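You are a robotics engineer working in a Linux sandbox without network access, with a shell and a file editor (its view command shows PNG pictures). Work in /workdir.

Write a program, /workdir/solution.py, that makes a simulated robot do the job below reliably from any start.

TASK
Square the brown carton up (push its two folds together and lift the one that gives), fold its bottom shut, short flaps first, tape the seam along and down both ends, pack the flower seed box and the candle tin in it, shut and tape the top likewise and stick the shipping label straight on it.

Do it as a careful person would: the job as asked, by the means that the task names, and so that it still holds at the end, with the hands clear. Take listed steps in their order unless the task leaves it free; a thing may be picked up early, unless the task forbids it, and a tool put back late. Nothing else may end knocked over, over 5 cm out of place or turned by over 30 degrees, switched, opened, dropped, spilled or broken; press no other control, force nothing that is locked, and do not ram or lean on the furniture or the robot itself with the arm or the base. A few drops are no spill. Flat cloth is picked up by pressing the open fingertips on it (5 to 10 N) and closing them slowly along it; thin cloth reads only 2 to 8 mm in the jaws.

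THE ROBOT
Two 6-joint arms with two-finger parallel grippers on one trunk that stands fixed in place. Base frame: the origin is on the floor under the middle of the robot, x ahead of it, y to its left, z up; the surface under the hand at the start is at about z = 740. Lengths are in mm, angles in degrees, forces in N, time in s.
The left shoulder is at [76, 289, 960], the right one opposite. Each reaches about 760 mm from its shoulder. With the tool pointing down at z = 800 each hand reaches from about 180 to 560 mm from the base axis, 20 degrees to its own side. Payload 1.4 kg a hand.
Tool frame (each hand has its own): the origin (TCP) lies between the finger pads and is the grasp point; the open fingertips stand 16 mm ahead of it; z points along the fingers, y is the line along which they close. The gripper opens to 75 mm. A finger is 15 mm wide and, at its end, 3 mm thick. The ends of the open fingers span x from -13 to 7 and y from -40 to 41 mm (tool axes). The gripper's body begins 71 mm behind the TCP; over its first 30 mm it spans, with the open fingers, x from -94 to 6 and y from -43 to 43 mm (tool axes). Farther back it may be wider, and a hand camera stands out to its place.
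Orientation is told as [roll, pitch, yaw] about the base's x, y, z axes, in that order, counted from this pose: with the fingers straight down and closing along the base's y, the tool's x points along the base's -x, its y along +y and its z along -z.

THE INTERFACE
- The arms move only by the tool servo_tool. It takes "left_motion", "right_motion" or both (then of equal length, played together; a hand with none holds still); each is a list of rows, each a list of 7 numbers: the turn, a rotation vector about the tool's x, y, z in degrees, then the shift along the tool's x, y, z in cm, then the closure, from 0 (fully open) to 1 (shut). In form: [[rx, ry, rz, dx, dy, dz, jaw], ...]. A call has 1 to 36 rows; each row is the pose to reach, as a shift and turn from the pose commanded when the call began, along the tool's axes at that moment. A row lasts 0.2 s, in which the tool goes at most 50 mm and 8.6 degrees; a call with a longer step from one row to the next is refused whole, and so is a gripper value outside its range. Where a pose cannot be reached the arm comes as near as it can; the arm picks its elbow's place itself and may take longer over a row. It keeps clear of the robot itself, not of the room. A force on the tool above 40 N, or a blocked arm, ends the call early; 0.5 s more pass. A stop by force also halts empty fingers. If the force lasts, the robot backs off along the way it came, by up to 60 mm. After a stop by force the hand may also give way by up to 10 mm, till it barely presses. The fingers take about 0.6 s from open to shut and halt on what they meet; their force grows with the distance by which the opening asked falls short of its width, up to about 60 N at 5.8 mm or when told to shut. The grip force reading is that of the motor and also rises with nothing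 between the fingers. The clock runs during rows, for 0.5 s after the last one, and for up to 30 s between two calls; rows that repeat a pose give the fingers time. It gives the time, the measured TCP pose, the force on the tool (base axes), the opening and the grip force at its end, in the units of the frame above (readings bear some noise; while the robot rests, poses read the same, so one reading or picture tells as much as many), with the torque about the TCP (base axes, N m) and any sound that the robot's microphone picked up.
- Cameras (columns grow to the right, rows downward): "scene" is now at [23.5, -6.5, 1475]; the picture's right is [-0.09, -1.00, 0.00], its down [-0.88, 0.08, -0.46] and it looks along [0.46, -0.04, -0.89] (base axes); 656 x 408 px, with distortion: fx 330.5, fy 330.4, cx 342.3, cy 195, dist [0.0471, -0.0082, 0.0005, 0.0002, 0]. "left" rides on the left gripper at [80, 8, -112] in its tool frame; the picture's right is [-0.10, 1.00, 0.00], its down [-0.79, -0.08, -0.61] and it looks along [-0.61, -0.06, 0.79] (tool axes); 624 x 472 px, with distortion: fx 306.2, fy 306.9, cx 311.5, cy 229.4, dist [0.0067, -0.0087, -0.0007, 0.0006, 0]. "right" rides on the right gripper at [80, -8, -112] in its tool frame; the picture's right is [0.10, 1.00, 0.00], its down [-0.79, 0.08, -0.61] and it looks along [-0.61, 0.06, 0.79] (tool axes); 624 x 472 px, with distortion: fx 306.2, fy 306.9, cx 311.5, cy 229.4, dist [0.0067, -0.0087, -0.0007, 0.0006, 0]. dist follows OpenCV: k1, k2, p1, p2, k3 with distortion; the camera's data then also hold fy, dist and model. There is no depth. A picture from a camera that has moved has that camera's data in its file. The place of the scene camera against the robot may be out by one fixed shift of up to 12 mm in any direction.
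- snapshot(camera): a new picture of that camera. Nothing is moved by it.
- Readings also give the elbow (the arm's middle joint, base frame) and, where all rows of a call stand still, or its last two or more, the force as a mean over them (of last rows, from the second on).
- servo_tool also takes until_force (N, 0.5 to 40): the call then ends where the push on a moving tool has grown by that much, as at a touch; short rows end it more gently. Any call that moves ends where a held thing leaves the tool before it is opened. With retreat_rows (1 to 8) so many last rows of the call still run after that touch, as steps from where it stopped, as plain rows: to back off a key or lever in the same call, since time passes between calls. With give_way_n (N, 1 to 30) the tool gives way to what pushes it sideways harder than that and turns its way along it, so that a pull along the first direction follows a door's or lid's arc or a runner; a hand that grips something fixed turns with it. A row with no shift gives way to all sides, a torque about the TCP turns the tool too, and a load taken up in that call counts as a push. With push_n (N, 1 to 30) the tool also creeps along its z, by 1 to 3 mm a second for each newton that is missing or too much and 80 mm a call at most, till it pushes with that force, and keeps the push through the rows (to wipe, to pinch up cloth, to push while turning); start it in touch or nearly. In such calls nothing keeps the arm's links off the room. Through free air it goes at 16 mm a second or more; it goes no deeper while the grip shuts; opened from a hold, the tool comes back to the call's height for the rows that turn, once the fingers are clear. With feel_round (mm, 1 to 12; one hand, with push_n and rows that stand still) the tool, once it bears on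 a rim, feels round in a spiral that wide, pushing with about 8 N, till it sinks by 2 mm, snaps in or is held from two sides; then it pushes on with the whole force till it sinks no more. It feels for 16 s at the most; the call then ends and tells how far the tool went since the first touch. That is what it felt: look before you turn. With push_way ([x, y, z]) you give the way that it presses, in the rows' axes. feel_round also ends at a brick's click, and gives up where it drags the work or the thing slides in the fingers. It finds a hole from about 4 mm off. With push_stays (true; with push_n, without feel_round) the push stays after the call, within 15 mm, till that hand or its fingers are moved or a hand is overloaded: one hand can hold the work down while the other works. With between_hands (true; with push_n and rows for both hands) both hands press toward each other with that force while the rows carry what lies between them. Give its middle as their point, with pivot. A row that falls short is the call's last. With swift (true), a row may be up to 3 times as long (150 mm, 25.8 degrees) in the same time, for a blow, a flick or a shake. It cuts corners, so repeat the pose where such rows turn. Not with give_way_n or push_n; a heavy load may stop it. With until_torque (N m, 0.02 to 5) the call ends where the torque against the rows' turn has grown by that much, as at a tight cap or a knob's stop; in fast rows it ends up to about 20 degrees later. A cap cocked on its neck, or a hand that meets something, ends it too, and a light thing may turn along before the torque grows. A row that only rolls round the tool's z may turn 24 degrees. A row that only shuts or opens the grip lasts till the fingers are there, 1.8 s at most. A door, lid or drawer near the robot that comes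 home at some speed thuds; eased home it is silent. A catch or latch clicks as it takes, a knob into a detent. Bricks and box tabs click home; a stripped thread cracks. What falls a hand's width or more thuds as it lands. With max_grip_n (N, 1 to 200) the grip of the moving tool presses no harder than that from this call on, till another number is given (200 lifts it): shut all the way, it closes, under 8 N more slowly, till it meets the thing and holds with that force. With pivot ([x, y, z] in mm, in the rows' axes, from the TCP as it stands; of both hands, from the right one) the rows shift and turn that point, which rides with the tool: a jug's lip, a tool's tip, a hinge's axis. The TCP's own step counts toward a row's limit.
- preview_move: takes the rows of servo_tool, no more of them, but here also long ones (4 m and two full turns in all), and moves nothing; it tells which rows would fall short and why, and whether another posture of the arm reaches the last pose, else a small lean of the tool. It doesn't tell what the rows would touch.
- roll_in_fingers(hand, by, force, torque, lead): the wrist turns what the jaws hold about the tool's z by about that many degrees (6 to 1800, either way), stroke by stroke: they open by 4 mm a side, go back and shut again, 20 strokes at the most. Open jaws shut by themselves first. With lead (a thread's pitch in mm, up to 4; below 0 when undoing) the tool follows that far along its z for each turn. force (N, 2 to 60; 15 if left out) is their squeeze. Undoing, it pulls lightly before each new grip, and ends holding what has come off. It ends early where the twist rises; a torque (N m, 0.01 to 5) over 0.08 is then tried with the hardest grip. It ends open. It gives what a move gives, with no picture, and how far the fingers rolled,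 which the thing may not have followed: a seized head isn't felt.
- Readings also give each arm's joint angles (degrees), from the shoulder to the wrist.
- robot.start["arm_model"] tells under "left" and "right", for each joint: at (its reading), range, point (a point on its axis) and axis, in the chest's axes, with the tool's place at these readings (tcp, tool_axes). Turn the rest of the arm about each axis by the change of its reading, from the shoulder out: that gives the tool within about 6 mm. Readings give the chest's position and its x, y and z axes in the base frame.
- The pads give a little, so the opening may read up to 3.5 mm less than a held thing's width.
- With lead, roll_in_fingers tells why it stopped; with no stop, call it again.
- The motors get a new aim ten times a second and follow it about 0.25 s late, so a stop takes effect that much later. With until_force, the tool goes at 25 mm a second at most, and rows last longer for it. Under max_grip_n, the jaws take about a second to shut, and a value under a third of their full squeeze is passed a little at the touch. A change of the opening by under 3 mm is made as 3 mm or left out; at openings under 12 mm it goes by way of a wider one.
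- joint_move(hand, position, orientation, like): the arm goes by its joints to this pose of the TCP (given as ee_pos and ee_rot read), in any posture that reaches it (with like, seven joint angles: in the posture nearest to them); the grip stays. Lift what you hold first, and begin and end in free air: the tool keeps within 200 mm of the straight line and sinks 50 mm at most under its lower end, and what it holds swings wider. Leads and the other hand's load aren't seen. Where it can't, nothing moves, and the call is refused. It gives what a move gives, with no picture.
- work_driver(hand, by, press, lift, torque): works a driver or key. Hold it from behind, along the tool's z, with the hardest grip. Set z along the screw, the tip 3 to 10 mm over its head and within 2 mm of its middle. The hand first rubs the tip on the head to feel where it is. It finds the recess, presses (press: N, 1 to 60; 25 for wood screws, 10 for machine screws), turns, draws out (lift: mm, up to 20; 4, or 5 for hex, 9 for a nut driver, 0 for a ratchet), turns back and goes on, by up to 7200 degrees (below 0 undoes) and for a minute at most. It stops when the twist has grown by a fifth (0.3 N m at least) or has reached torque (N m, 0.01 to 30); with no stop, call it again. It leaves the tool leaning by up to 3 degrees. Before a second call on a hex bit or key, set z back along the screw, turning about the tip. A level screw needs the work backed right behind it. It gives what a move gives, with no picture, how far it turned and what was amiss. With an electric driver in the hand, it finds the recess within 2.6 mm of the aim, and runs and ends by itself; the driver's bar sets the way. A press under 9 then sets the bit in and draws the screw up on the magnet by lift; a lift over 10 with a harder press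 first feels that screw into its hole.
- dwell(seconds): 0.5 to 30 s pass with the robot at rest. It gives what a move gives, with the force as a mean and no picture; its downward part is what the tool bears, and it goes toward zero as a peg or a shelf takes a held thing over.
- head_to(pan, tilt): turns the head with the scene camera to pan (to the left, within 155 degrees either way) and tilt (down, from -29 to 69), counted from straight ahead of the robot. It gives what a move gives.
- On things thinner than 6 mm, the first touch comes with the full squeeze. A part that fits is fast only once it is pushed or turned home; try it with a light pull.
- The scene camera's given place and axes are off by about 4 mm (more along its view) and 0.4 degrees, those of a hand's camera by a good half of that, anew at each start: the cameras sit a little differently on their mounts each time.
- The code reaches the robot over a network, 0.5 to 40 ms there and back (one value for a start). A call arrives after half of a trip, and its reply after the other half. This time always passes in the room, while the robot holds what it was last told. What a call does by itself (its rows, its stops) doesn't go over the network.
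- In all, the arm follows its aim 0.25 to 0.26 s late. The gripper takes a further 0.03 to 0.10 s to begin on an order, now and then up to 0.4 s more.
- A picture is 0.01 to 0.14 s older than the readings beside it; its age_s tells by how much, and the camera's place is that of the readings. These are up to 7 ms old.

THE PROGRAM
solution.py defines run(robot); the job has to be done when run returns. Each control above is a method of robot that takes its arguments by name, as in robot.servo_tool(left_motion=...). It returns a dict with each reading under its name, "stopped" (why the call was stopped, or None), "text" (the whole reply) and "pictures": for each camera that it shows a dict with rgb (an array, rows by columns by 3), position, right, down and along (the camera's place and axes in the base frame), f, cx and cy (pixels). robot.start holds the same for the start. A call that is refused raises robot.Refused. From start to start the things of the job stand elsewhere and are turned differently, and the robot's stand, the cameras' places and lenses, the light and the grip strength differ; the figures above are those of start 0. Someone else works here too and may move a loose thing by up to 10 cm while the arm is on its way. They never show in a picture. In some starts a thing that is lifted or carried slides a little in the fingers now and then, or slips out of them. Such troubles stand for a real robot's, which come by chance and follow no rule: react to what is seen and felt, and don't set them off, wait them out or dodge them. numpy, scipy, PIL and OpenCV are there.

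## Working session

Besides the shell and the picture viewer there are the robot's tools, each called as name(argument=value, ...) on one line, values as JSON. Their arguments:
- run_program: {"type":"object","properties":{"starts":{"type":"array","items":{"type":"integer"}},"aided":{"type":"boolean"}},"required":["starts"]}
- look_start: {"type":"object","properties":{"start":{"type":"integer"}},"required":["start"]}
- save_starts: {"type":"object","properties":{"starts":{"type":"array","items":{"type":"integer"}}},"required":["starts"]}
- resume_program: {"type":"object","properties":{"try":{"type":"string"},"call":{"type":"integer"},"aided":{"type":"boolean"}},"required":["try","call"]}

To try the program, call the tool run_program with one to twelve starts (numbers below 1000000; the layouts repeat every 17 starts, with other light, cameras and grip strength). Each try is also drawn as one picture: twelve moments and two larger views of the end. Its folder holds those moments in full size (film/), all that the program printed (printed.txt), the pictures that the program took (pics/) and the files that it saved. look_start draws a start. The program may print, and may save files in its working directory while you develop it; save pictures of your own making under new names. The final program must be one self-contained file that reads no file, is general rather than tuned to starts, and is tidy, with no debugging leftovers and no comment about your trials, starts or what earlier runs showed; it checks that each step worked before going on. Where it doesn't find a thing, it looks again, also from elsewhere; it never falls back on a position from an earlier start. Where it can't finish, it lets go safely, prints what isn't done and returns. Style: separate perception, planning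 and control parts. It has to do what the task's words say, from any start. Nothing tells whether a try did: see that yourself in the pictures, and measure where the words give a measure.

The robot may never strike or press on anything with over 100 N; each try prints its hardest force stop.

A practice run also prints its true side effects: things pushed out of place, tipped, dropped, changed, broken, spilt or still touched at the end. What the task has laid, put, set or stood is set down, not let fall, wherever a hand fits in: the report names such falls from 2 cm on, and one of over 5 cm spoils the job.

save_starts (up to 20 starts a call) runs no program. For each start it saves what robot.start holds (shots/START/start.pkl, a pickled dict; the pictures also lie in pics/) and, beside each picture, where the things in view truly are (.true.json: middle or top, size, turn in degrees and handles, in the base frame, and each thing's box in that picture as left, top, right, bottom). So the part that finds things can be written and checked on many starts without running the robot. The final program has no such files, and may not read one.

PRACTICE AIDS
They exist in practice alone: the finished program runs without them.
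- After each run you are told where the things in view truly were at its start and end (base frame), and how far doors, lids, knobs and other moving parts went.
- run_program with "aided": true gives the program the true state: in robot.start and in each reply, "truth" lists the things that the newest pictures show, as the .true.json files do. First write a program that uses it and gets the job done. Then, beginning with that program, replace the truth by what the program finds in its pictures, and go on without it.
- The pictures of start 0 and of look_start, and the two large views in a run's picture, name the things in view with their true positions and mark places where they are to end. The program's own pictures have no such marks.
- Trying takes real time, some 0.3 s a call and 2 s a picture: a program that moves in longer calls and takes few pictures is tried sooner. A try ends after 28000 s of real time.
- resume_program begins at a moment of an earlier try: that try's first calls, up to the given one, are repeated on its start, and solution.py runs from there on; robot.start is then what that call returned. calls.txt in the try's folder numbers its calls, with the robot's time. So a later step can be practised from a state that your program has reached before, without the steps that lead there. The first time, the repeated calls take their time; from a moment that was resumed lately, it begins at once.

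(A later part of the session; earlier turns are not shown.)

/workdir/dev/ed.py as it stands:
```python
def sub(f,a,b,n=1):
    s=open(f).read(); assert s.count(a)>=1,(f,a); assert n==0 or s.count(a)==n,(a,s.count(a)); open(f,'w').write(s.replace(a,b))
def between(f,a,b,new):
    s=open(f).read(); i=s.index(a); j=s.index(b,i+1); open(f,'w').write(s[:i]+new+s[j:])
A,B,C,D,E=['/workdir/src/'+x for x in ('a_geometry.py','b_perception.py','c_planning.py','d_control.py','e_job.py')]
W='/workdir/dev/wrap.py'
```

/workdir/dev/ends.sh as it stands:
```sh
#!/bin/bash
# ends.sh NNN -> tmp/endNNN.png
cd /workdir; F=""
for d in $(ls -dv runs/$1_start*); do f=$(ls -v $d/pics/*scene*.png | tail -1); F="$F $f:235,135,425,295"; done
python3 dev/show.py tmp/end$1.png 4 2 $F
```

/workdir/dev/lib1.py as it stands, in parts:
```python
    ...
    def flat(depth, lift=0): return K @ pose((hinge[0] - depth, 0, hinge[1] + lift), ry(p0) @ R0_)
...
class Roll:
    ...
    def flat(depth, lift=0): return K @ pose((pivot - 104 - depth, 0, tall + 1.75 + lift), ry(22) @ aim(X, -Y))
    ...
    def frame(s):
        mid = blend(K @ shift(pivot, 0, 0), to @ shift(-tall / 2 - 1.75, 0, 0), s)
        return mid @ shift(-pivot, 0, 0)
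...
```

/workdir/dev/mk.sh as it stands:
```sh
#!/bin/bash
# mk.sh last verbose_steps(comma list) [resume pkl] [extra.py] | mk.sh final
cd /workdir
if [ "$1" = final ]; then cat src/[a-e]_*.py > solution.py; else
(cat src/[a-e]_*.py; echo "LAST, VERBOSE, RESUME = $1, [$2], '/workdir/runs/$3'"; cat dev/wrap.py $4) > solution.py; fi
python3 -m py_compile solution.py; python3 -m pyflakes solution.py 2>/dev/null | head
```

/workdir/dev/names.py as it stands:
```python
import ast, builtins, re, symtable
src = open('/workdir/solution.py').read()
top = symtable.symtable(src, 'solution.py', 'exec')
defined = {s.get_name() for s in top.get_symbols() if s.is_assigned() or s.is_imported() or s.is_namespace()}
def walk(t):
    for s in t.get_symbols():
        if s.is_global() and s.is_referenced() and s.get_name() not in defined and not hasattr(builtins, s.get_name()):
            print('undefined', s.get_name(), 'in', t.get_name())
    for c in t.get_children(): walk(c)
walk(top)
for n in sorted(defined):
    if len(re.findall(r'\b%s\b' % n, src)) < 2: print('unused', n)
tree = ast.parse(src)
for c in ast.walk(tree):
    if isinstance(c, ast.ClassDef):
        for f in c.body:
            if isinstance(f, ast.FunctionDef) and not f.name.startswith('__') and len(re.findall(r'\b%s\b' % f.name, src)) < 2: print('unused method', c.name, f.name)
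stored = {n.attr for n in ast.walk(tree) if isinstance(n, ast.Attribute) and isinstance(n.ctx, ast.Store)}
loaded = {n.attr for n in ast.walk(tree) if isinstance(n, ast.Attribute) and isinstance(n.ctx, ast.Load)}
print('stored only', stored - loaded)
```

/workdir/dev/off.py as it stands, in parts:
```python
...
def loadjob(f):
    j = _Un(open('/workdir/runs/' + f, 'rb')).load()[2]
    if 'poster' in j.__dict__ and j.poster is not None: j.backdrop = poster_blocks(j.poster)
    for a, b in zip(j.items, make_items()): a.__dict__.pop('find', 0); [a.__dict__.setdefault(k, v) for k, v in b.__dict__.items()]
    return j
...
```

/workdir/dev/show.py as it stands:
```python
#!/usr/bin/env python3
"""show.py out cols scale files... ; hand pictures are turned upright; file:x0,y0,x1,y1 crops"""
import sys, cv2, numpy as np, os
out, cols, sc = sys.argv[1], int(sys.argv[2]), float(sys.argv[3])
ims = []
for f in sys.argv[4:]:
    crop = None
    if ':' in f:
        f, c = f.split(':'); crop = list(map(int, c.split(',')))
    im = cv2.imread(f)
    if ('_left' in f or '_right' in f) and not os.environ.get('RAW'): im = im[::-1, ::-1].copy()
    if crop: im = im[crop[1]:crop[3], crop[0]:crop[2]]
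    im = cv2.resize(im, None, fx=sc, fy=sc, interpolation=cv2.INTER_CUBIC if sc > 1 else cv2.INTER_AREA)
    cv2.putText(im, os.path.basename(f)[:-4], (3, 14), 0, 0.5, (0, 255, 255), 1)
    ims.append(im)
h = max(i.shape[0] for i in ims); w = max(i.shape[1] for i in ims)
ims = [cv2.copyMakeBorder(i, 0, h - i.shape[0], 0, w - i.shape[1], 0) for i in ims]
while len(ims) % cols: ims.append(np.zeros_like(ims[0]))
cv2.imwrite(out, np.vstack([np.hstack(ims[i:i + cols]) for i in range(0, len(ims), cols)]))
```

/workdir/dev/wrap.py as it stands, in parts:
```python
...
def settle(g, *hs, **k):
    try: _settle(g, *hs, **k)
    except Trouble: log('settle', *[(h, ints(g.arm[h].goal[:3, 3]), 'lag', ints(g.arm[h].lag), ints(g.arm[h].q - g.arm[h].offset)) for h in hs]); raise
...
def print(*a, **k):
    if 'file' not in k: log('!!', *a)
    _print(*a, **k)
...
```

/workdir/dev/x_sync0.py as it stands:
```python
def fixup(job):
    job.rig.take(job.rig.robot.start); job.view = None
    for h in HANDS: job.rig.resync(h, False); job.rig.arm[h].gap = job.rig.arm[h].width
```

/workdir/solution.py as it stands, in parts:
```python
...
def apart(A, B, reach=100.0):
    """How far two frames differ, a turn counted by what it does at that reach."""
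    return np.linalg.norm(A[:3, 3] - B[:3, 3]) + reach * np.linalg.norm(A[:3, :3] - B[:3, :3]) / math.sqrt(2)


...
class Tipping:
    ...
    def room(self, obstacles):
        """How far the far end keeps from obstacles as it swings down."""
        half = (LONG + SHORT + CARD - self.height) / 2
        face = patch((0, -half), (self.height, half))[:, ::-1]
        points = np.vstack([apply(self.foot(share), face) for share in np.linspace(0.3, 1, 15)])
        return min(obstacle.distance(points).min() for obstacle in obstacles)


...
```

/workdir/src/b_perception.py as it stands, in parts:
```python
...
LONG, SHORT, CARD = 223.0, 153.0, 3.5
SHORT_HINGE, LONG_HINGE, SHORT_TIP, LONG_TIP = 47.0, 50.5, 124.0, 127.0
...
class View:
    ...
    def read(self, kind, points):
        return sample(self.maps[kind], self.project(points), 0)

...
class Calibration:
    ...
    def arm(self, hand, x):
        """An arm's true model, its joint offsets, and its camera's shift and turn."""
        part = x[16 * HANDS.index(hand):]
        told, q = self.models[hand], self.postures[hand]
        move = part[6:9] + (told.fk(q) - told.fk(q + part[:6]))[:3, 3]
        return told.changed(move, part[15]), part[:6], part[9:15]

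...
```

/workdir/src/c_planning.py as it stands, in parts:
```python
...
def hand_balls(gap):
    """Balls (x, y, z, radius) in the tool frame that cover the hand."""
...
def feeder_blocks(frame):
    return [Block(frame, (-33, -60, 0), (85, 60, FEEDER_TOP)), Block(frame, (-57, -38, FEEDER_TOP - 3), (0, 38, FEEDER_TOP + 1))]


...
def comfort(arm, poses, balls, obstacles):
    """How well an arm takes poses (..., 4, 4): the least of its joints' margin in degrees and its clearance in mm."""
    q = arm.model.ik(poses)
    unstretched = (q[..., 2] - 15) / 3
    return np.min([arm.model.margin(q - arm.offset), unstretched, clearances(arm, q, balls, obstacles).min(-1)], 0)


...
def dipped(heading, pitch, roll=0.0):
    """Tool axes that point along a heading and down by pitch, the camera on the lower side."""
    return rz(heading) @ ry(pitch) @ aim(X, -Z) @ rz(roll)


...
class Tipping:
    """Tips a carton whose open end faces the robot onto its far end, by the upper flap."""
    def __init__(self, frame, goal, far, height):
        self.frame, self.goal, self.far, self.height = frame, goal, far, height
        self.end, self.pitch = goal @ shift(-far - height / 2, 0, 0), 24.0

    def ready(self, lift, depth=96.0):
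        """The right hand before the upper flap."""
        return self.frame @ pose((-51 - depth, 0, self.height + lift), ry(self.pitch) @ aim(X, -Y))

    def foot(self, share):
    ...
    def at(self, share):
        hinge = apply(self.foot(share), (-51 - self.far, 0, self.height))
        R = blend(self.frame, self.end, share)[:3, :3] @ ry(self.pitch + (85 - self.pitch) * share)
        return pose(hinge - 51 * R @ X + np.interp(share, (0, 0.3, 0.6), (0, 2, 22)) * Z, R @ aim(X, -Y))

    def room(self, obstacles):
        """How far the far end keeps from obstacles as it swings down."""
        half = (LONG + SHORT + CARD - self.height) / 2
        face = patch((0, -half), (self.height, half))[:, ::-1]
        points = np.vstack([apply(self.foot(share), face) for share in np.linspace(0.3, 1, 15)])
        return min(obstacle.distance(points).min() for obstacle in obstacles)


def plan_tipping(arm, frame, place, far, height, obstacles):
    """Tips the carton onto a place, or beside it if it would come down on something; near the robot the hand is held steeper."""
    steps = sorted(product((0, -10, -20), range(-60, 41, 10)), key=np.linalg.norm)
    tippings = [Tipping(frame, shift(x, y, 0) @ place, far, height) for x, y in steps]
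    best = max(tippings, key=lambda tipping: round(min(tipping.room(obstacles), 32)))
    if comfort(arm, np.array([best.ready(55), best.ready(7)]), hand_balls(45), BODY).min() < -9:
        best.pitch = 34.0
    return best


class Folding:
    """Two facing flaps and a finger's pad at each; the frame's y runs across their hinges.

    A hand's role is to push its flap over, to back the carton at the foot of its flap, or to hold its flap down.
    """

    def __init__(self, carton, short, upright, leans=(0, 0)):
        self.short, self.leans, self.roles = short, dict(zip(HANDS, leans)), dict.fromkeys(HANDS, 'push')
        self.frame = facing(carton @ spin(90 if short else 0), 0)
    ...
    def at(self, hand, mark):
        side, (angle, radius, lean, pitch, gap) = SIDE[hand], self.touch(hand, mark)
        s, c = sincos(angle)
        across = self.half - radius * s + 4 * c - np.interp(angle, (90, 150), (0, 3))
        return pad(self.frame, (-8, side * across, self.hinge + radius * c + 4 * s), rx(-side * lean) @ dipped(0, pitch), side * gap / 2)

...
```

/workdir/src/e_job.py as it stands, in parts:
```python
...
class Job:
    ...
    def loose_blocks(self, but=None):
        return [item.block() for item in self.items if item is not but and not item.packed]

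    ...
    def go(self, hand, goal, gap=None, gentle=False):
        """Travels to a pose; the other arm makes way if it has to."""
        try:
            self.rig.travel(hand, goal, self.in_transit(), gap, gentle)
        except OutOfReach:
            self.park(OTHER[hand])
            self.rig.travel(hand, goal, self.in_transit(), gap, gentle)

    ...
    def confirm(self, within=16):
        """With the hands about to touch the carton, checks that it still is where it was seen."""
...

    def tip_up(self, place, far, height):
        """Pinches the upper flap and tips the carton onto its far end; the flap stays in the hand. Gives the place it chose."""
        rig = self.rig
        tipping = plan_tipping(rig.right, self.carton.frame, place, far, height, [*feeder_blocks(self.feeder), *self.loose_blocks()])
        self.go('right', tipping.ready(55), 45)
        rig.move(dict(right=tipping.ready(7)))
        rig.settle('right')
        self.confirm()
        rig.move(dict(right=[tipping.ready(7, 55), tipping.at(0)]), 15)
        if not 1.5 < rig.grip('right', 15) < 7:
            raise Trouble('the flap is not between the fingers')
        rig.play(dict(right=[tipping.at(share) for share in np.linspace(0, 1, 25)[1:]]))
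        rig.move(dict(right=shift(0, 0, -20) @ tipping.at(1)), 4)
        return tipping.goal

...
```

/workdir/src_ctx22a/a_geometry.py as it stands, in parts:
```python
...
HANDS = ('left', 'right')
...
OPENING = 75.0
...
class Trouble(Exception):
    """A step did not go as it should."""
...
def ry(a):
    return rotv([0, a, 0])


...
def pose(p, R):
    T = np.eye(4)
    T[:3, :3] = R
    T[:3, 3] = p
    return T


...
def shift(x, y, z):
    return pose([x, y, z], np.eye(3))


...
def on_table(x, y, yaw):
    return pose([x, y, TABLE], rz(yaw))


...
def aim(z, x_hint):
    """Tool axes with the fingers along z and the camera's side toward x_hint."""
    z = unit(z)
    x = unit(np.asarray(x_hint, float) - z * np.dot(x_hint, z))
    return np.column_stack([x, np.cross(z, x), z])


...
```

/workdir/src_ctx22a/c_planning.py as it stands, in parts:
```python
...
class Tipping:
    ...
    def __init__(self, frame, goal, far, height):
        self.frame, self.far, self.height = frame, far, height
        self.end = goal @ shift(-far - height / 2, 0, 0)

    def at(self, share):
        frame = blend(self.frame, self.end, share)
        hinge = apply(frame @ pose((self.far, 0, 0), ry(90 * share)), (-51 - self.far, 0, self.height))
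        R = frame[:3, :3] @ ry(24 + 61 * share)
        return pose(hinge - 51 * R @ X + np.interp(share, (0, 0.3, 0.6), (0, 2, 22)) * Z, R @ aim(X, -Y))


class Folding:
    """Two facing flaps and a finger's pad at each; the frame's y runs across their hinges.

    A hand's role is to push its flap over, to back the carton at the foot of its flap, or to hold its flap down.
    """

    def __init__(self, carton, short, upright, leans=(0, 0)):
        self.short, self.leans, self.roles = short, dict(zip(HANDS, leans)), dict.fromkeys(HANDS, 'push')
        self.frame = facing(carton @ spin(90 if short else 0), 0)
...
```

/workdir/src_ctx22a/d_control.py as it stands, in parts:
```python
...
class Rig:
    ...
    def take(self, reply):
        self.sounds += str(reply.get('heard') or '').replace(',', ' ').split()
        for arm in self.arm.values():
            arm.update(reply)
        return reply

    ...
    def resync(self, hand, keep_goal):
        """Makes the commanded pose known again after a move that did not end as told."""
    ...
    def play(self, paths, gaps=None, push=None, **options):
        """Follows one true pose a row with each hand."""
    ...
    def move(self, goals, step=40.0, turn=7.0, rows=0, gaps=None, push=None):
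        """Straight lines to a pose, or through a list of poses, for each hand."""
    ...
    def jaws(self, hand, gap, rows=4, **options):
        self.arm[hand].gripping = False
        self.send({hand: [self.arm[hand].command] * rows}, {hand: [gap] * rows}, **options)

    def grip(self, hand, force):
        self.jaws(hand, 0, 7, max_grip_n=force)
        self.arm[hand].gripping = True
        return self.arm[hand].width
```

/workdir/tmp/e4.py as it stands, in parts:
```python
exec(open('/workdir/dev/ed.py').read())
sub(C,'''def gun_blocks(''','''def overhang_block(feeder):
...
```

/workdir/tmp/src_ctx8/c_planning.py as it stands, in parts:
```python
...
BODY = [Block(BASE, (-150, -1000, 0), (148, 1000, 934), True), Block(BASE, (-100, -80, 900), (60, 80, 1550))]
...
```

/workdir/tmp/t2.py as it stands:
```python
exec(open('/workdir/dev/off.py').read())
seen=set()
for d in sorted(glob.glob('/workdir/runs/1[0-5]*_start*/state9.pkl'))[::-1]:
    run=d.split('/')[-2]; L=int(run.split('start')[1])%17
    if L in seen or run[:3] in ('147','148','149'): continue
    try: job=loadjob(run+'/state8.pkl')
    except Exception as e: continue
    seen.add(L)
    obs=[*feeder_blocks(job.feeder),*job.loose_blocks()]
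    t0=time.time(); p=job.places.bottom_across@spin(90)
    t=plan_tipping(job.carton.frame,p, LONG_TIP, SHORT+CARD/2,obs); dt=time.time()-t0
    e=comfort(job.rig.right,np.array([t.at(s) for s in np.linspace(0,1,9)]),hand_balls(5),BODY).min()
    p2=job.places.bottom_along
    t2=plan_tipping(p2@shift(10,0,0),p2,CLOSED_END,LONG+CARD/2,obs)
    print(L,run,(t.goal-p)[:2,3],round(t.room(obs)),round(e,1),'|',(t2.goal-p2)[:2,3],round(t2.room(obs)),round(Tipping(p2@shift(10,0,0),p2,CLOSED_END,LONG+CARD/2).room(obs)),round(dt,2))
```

```bash
cd /workdir && sed -n 199,213p src/c_planning.py; cat > tmp/t3.py <<'EOF'
exec(open('/workdir/dev/off.py').read())
job=loadjob('151_start220/state8.pkl'); h=SHORT+CARD/2
def ready(frame,lift,pitch,depth=96):
    return frame@pose((-51-depth,0,h+lift),ry(pitch)@aim(X,-Y))
for p in ((396,-200,-10),(385,-189,5),(379,-189,5),(368,-191,-21),(357,-184,0),(387,-114,6),(402,-105,12),(370,-120,0),(350,-120,0),(330,-120,0),(310,-120,0),(330,-190,0),(330,-50,0),(400,-230,0),(380,-280,0)):
    fr=on_table(*p)
    r=[round(min(comfort(job.rig.right,ready(fr,l,pt),hand_balls(45),BODY) for l in (7,55))) for pt in (24,34,44)]
    g=round(float(comfort(job.rig.right,ready(fr,7,24,55),hand_balls(45),BODY)))
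    sh=[[round(comfort(job.rig.arm[hand],np.array([fr@pose((x-LONG_TIP,0,h+z),dipped(hd,pt)) for x,z in ((-35,60),(-35,0),(30,0))]),hand_balls(75),BODY).min()) for hd,pt in ((0,60),(0,75),(0,90),(180,90),(180,105))] for hand in HANDS]
    print(p,r,g,sh)
EOF
python3 tmp/t3.py
```

```text
def dipped(heading, pitch, roll=0.0):
    """Tool axes that point along a heading and down by pitch, the camera on the lower side."""
    return rz(heading) @ ry(pitch) @ aim(X, -Z) @ rz(roll)


def fingertip(frame, point, R):
    """The pose that puts the tip of the shut fingers at a point of a frame."""
    return frame @ pose(np.asarray(point, float) - R @ vec(1.5, 0, 15), R)


def pad(frame, point, R, y):
    """The pose that puts the end of the finger pad that stands at y in the tool at a point of a frame."""
    return frame @ pose(np.asarray(point, float) - R @ vec(1.5, y, 15.5), R)


(396, -200, -10) [-3, 9, 21] 19 [[10, -9, -21, -10, 3], [32, 26, 18, -20, -13]]
(385, -189, 5) [-10, 2, 14] 2 [[-14, -18, -23, -20, -15], [-1, 12, 17, -39, -35]]
(379, -189, 5) [-11, 1, 12] 2 [[-14, -18, -23, -20, -15], [-3, 9, 17, -38, -34]]
(368, -191, -21) [-8, 4, 16] 13 [[18, 9, -15, -11, -8], [23, 22, 18, 1, 10]]
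(357, -184, 0) [-28, -20, -7] -6 [[-8, -13, -19, -15, -1], [20, 20, 17, -26, -18]]
(387, -114, 6) [-11, 1, 13] 8 [[11, 5, -4, 4, 11], [35, 28, 18, -26, -20]]
(402, -105, 12) [-6, 6, 18] 12 [[3, -2, -14, -1, 4], [34, 30, 18, -35, -31]]
(370, -120, 0) [-12, 0, 11] -1 [[17, 10, 1, 8, 14], [30, 26, 18, -15, -9]]
(350, -120, 0) [-12, 0, 1] -9 [[14, 11, 4, 9, 13], [15, 15, 15, -12, -4]]
(330, -120, 0) [-36, -18, -9] -12 [[8, 9, 5, 8, 7], [6, 6, 5, -8, 1]]
(310, -120, 0) [-59, -42, -19] -12 [[8, 8, 7, 8, -2], [4, 4, 4, -4, 5]]
(330, -190, 0) [-53, -46, -32] -19 [[-11, -14, -18, -15, -6], [6, 6, 6, -22, -22]]
(330, -50, 0) [-35, -20, -10] -12 [[-3, 8, 8, 8, 7], [-3, 5, 5, 0, 5]]
(400, -230, 0) [-5, 7, 14] 0 [[-15, -22, -30, -24, -16], [-8, 6, 18, -43, -39]]
(380, -280, 0) [-52, -39, -20] -24 [[-32, -39, -48, -35, -28], [-57, -36, -10, -56, -54]]
```

```bash
cd /workdir && cat > tmp/e1.py <<'EOF'
exec(open('/workdir/dev/ed.py').read())
sub(C,'''        self.end, self.pitch = goal @ shift(-far - height / 2, 0, 0), 24.0

    def ready(self, lift, depth=96.0):
        """The right hand before the upper flap."""
        return self.frame @ pose((-51 - depth, 0, self.height + lift), ry(self.pitch) @ aim(X, -Y))
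''','''        self.end = goal @ shift(-far - height / 2, 0, 0)

    def ready(self, lift, depth, pitch):
        return self.frame @ pose((-51 - depth, 0, self.height + lift), ry(pitch) @ aim(X, -Y))

    def way_down(self, arm):
        """Poses that bring the hand before the upper flap, the steeper the nearer that is; none if it is too near."""
        for pitch in (24, 34, 44):
            way = [self.ready(55, 96, pitch), self.ready(7, 96, pitch)]
            if comfort(arm, np.array([*way, self.at(0)]), hand_balls(45), BODY).min() > -8:
                return way

    def shoving_way(self, by):
        """Poses in which the open fingers come down before the upper flap and push the carton away by its edge."""
        points = ((-30, 60), (-30, 0), (by - 10, 0), (by - 25, 0), (by - 25, 60))
        return [self.frame @ pose((x - LONG_TIP, 0, self.height + z), dipped(0, 88)) for x, z in points]
''')
sub(C,"ry(self.pitch + (85 - self.pitch) * share)","ry(24 + 61 * share)")
between(C,'def plan_tipping(','class Folding:','''def plan_tipping(frame, place, far, height, obstacles):
    """Tips the carton onto a place, or beside it if its far end would else come down on something."""
    steps = sorted(product((0, -10, -20), range(-60, 41, 10)), key=np.linalg.norm)
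    tippings = [Tipping(frame, shift(x, y, 0) @ place, far, height) for x, y in steps]
    return max(tippings, key=lambda tipping: round(min(tipping.room(obstacles), 32)))


''')
between(E,'''        tipping = plan_tipping(rig.right''','''        rig.play(dict(right=[tipping.at(share)''','''        tipping = plan_tipping(self.carton.frame, place, far, height, [*feeder_blocks(self.feeder), *self.loose_blocks()])
        way = tipping.way_down(rig.right)
        if way is None:
            self.come_before_flap(tipping.shoving_way(max(self.places.flat[0, 3] - tipping.frame[0, 3], 20)), OPENING)
            raise Trouble('the carton was too near to be tipped up')
        self.come_before_flap([*way, tipping.ready(7, 55, 24), tipping.at(0)], 45)
        if not 1.5 < rig.grip('right', 15) < 11:
            rig.jaws('right', 45)
            rig.move(dict(right=way[::-1]), 15)
            raise Trouble('the flap is not between the fingers')
''')
sub(E,'''    def tip_up(self, place, far, height):''','''    def come_before_flap(self, way, gap):
        """Takes the right hand along a way, with a last look at the carton from its second pose."""
        self.go('right', way[0], gap)
        self.rig.move(dict(right=way[1]))
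        self.rig.settle('right')
        self.confirm()
        self.rig.move(dict(right=way[2:]), 15)

    def tip_up(self, place, far, height):''')
EOF
python3 tmp/e1.py; dev/mk.sh 10 "" 151_start220/state8.pkl dev/x_sync0.py; tail -3 runs/155_start220/calls.txt; grep -n snapshot runs/155_start220/calls.txt | tail -7
```

```text
363 467.6 s servo_tool
364 467.6 s preview_move
365 475.3 s servo_tool
270:270 349.5 s snapshot
279:279 360.3 s snapshot
290:290 376.8 s snapshot
301:301 388.4 s snapshot
312:312 404.8 s snapshot
330:330 428.6 s snapshot
348:348 452.0 s snapshot
```

resume_program(try="150_start220", call=267)

```text
start 220: the program ran to its end; ended at 543 s after 201 calls; force stops 0; side effects: none; picture: runs/157_start220/film.png
truly, at the start (base frame, mm): brown carton middle [395.0, -209.0, 742.0], turned -89.0 degrees; flower seed box middle [259.0, -55.0, 760.0], turned -117.0 degrees; brown carton inside top [351.0, -210.0, 818.0], turned -89.0 degrees; candle tin middle [320.0, 46.0, 761.0], turned 178.0 degrees; shipping label middle [542.0, 20.0, 815.0], turned -58.0 degrees; brown carton back wall middle [397.0, -359.0, 751.0], turned to 178.0 degrees (shut 90.0, open 0.0); brown carton back bottom flap middle [309.0, -360.0, 751.0], turned to 0.0 degrees (shut 90.0, open 0.0); brown carton front bottom flap middle [306.0, -211.0, 742.0], turned to 0.0 degrees (shut 90.0, open 0.0); brown carton left wall middle [395.0, -174.0, 748.0], turned to 2.0 degrees (shut 90.0, open 0.0); brown carton left bottom flap middle [310.0, -175.0, 748.0], turned to 0.0 degrees (shut 90.0, open 0.0); brown carton back top flap middle [486.0, -358.0, 751.0], turned to 0.0 degrees (shut 90.0, open 0.0); brown carton front top flap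 middle [484.0, -208.0, 742.0], turned to 0.0 degrees (shut 90.0, open 0.0); brown carton left top flap middle [480.0, -173.0, 748.0], turned to 0.0 degrees (shut 90.0, open 0.0); spare tape roll middle [335.0, 255.0, 764.0], turned -90.0 degrees; leaflet middle [642.0, -290.0, 873.0], turned -96.0 degrees; label feeder middle [564.0, 34.0, 777.0], turned -58.0 degrees
truly, at the end (base frame, mm): brown carton middle [425.0, -69.0, 866.0], turned -180.0 degrees; flower seed box middle [403.0, 158.0, 760.0], turned 2.0 degrees; brown carton inside top [425.0, -146.0, 911.0], turned -180.0 degrees; candle tin middle [281.0, 141.0, 761.0], turned 53.0 degrees; shipping label middle [542.0, 20.0, 815.0], turned -58.0 degrees; spare tape roll middle [335.0, 255.0, 764.0], turned -90.0 degrees; green tape gun middle [442.0, -624.0, 769.0], turned -6.0 degrees; brown carton back wall middle [419.0, -223.0, 866.0], turned to 92.6 degrees (shut 90.0, open 0.0); brown carton back bottom flap middle [419.0, -192.0, 940.0], turned to 53.3 degrees (shut 90.0, open 0.0); brown carton right bottom flap middle [348.0, -147.0, 914.0], turned to 88.8 degrees (shut 90.0, open 0.0); brown carton right wall middle [310.0, -146.0, 866.0], turned to 87.4 degrees (shut 90.0, open 0.0); spare printer roll middle [555.0, 225.0, 780.0], turned -90.0 degrees; brown carton back top flap middle [419.0, -221.0, 778.0], turned to 1.9 degrees (shut 90.0, open 0.0); brown carton right top flap middle [310.0, -146.0, 782.0], turned to 0.0 degrees (shut 90.0, open 0.0)
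truly, parts that move: brown carton back wall turns from 90 (shut) to 0 (open) degrees: 178 at the start, 87.3 to 178 on the way, 92.6 at the end; brown carton back bottom flap turns from 90 (shut) to 0 (open) degrees: 0 at the start, -12.4 to 90.3 on the way, 53.3 at the end; brown carton front bottom flap turns from 90 (shut) to 0 (open) degrees: 0 at the start, -0.6 to 80.8 on the way, 47.2 at the end; brown carton left wall turns from 90 (shut) to 0 (open) degrees: 2 at the start, 2 to 92.7 on the way, 87.4 at the end; brown carton left bottom flap turns from 90 (shut) to 0 (open) degrees: 0 at the start, 0 to 144.2 on the way, 88.7 at the end; brown carton back top flap turns from 90 (shut) to 0 (open) degrees: 0 at the start, -0.2 to 8.8 on the way, 1.9 at the end; brown carton front top flap turns from 90 (shut) to 0 (open) degrees: 0 at the start, -2.4 to 4.9 on the way, 1.1 at the end; brown carton left top flap turns from 90 (shut) to 0 (open) degrees: 0 at the start, 0 to 1.3 on the way, 1.3 at the end
[8:256] [9:283] end [455, 542.8]
```

```bash
cd /workdir && cut -c1-130 runs/157_start220/log.txt | grep -v "insist\|held_up"
```

```text
255 349s RESYNC left
256 350s RESYNC right
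256 350s == step 8 stand it bottom up
257 350s find carton [ 379.  -189.4    4.8] [94.] q0.91
257 350s observe lying
268 361s   refit q0.89 d1
272 367s grip right 4.7 10.9 -3,-2,-8
283 383s find carton [ 394.6 -188.   -88.5] [89.  4.  6. -4.] q0.85
283 383s observe inverted
283 383s == step 9 fold the bottom shut
283 383s find carton [ 394.3 -187.8  -88.7] [88.  3.  6. -3.] q0.85
290 394s   refit q0.80 d1
352 453s find carton [ 392.3 -188.5  -88.5] [86. 87.  4.  1.] q0.89
355 461s   refit q0.88 d2
359 466s grip right 3.1 17.5 -1,-1,-1
368 479s find carton [ 420.1 -140.9    0. ] [89. 86. -3.  4.] q0.85
375 490s   refit q0.85 d1
455 543s find carton [ 420.7 -146.4   -0.5] [89. 81. 48. 54.] q0.88
455 543s !! end [455, 542.8]
```

```bash
cd /workdir && cat > dev/x_shove.py <<'EOF'
def fixup(job):
    job.rig.take(job.rig.robot.start); job.view = None
    for h in HANDS: job.rig.resync(h, False); job.rig.arm[h].gap = job.rig.arm[h].width
    f = Tipping.way_down
    def once(s, arm):
        Tipping.way_down = f
    Tipping.way_down = once
EOF
dev/mk.sh 9 "" 151_start220/state8.pkl dev/x_shove.py
```

```text
(no output)
```

resume_program(try="150_start220", call=267)

```text
start 220: the program ran to its end; ended at 398 s after 45 calls; force stops 0; side effects: none; picture: runs/158_start220/film.png
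truly, at the start (base frame, mm): brown carton middle [395.0, -209.0, 742.0], turned -89.0 degrees; flower seed box middle [259.0, -55.0, 760.0], turned -117.0 degrees; brown carton inside top [351.0, -210.0, 818.0], turned -89.0 degrees; candle tin middle [320.0, 46.0, 761.0], turned 178.0 degrees; shipping label middle [542.0, 20.0, 815.0], turned -58.0 degrees; brown carton back wall middle [397.0, -359.0, 751.0], turned to 178.0 degrees (shut 90.0, open 0.0); brown carton back bottom flap middle [309.0, -360.0, 751.0], turned to 0.0 degrees (shut 90.0, open 0.0); brown carton front bottom flap middle [306.0, -211.0, 742.0], turned to 0.0 degrees (shut 90.0, open 0.0); brown carton left wall middle [395.0, -174.0, 748.0], turned to 2.0 degrees (shut 90.0, open 0.0); brown carton left bottom flap middle [310.0, -175.0, 748.0], turned to 0.0 degrees (shut 90.0, open 0.0); brown carton back top flap middle [486.0, -358.0, 751.0], turned to 0.0 degrees (shut 90.0, open 0.0); brown carton front top flap middle [484.0, -208.0, 742.0], turned to 0.0 degrees (shut 90.0, open 0.0); brown carton left top flap middle [480.0, -173.0, 748.0], turned to 0.0 degrees (shut 90.0, open 0.0); spare tape roll middle [335.0, 255.0, 764.0], turned -90.0 degrees; leaflet middle [642.0, -290.0, 873.0], turned -96.0 degrees; label feeder middle [564.0, 34.0, 777.0], turned -58.0 degrees
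truly, at the end (base frame, mm): brown carton middle [295.0, -185.0, 866.0], turned -90.0 degrees; flower seed box middle [403.0, 158.0, 760.0], turned 2.0 degrees; brown carton inside top [372.0, -185.0, 911.0], turned -90.0 degrees; candle tin middle [281.0, 141.0, 761.0], turned 53.0 degrees; shipping label middle [542.0, 20.0, 815.0], turned -58.0 degrees; spare tape roll middle [335.0, 255.0, 764.0], turned -90.0 degrees; brown carton right bottom flap middle [372.0, -298.0, 951.0], turned to 0.0 degrees (shut 90.0, open 0.0); brown carton right wall middle [373.0, -298.0, 866.0], turned to 89.1 degrees (shut 90.0, open 0.0); brown carton right top flap middle [372.0, -298.0, 782.0], turned to 0.0 degrees (shut 90.0, open 0.0); brown carton front bottom flap middle [295.0, -185.0, 955.0], turned to -0.0 degrees (shut 90.0, open 0.0); green tape gun middle [442.0, -624.0, 769.0], turned -6.0 degrees; brown carton left bottom flap middle [372.0, -74.0, 951.0], turned to -0.0 degrees (shut 90.0, open 0.0); brown carton front top flap middle [296.0, -185.0, 778.0], turned to 1.4 degrees (shut 90.0, open 0.0); spare printer roll middle [555.0, 225.0, 780.0], turned -90.0 degrees; brown carton back bottom flap middle [448.0, -186.0, 955.0], turned to 1.1 degrees (shut 90.0, open 0.0); brown carton left wall middle [372.0, -74.0, 866.0], turned to 89.1 degrees (shut 90.0, open 0.0)
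truly, parts that move: brown carton back wall turns from 90 (shut) to 0 (open) degrees: 178 at the start, 87.3 to 178 on the way, 90.9 at the end; brown carton back bottom flap turns from 90 (shut) to 0 (open) degrees: 0 at the start, -11.8 to 5.2 on the way, 1.1 at the end; brown carton front bottom flap turns from 90 (shut) to 0 (open) degrees: 0 at the start, 0 to 0 on the way, -0 at the end; brown carton left wall turns from 90 (shut) to 0 (open) degrees: 2 at the start, 2 to 92.7 on the way, 89.1 at the end; brown carton left bottom flap turns from 90 (shut) to 0 (open) degrees: 0 at the start, 0 to 0 on the way, -0 at the end; brown carton back top flap turns from 90 (shut) to 0 (open) degrees: 0 at the start, -0.1 to 0 on the way, -0 at the end; brown carton front top flap turns from 90 (shut) to 0 (open) degrees: 0 at the start, 0 to 4.4 on the way, 1.4 at the end; brown carton left top flap turns from 90 (shut) to 0 (open) degrees: 0 at the start, 0 to 1.3 on the way, 1.3 at the end
[8:256] trouble: the carton was too near to be tipped up
end [299, 398.0]
```

```bash
cd /workdir && cut -c1-130 runs/158_start220/log.txt | grep -v "insist\|held_up"; cat runs/150_start218/printed.txt; grep -n joint_move runs/150_start218/calls.txt | tr '\n' ';'; dev/ends.sh 150
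```

```text
255 349s RESYNC left
256 350s RESYNC right
256 350s == step 8 stand it bottom up
257 350s find carton [ 379.1 -189.4    4.9] [94.] q0.91
257 350s observe lying
264 356s   refit q0.78 d1
266 358s !! trouble: the carton was too near to be tipped up
273 364s find carton [ 403.4 -185.5    4.9] [93.] q0.94
273 364s observe lying
284 375s   refit q0.92 d1
288 381s grip right 5.1 9.7 -3,-2,-6
299 398s find carton [ 373.9 -188.   -89.8] [88.  3.  7. -5.] q0.88
299 398s observe inverted
299 398s !! end [299, 398.0]
trouble: the right hand is held up by something
done
```

View /workdir/tmp/end150.png

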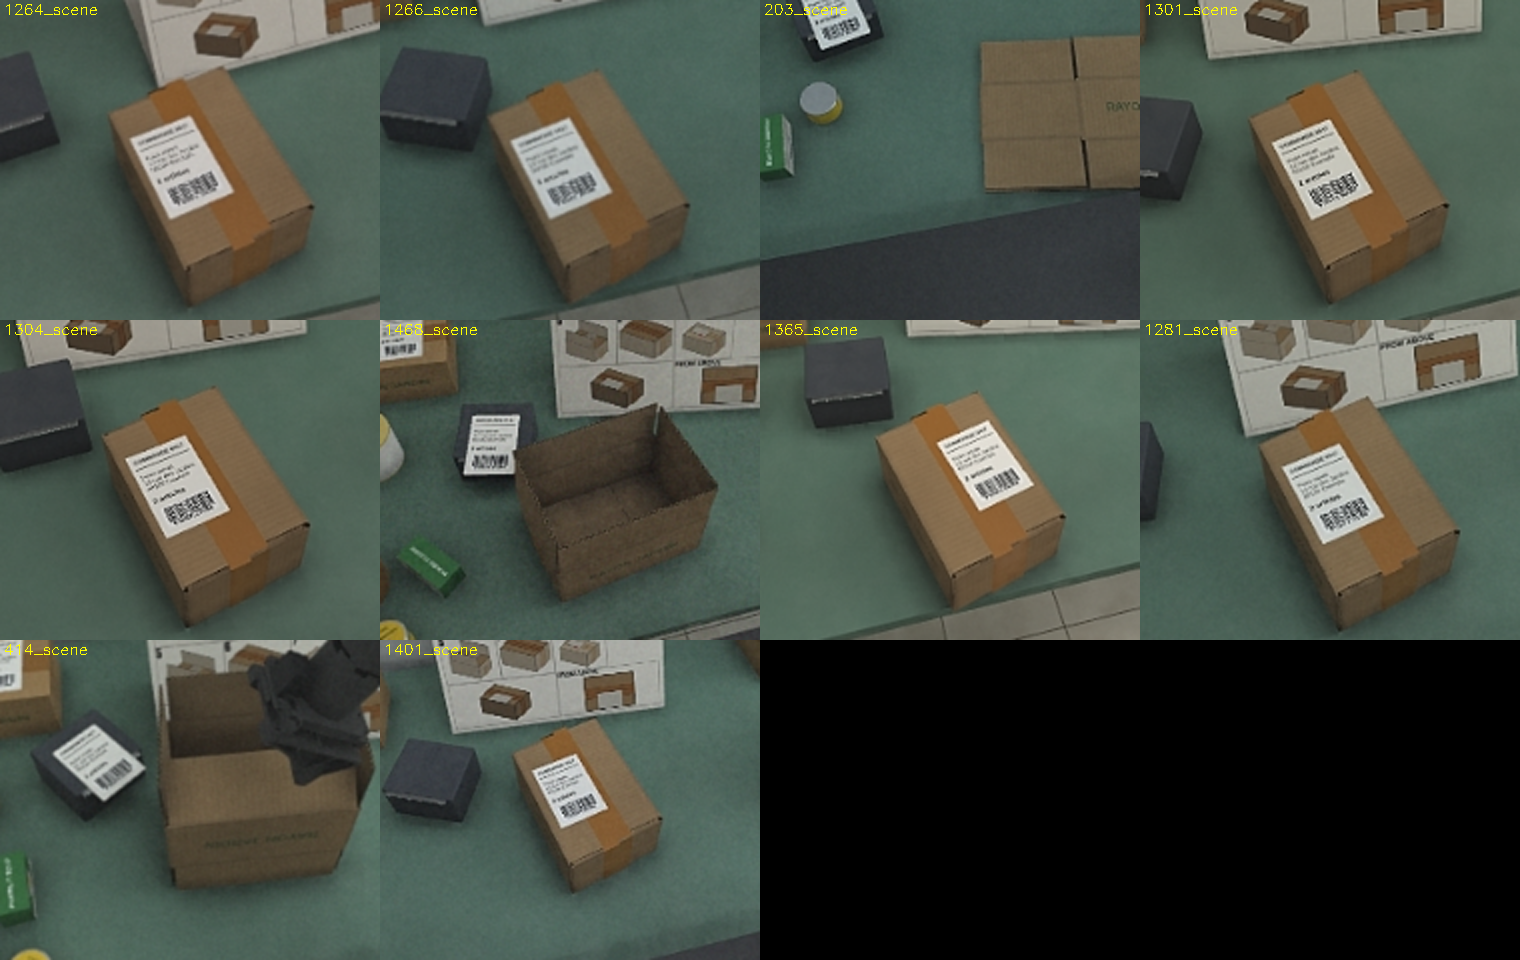

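```bash
cd /workdir && python3 - <<'EOF'
exec(open('/workdir/dev/ed.py').read())
sub(C,"for share in np.linspace(0.3, 1, 15)])","for share in np.linspace(0.45, 1, 12)])")
between(C,"    steps = sorted(product((0, -10, -20), range(-60",'class Folding:','''    tippings = [Tipping(frame, shift(x, y, 0) @ place, far, height) for x, y in product((0, -10, -20), range(-50, 41, 10))]
    return max(tippings, key=lambda tipping: min(tipping.room(obstacles), 32) - 0.15 * apart(tipping.goal, place))


''')
EOF
python3 tmp/t2.py | head -4
dev/mk.sh final; python3 dev/names.py; awk 'length > 140' solution.py; cp solution.py tmp/final_159.py; rm -rf src_ctx22; cp -r src src_ctx22; wc -l solution.py
```

```text
16 158_start220 [  0. -30.] 35 2.7 | [  0. -20.] 31 15 0.03
13 151_start217 [-20. -20.] 33 5.4 | [-10. -20.] 33 15 0.03
10 151_start214 [0. 0.] 60 -8.3 | [0. 0.] 102 102 0.03
14 136_start201 [0. 0.] 58 -6.8 | [0. 0.] 48 48 0.03
stored only set()
3087 solution.py
```

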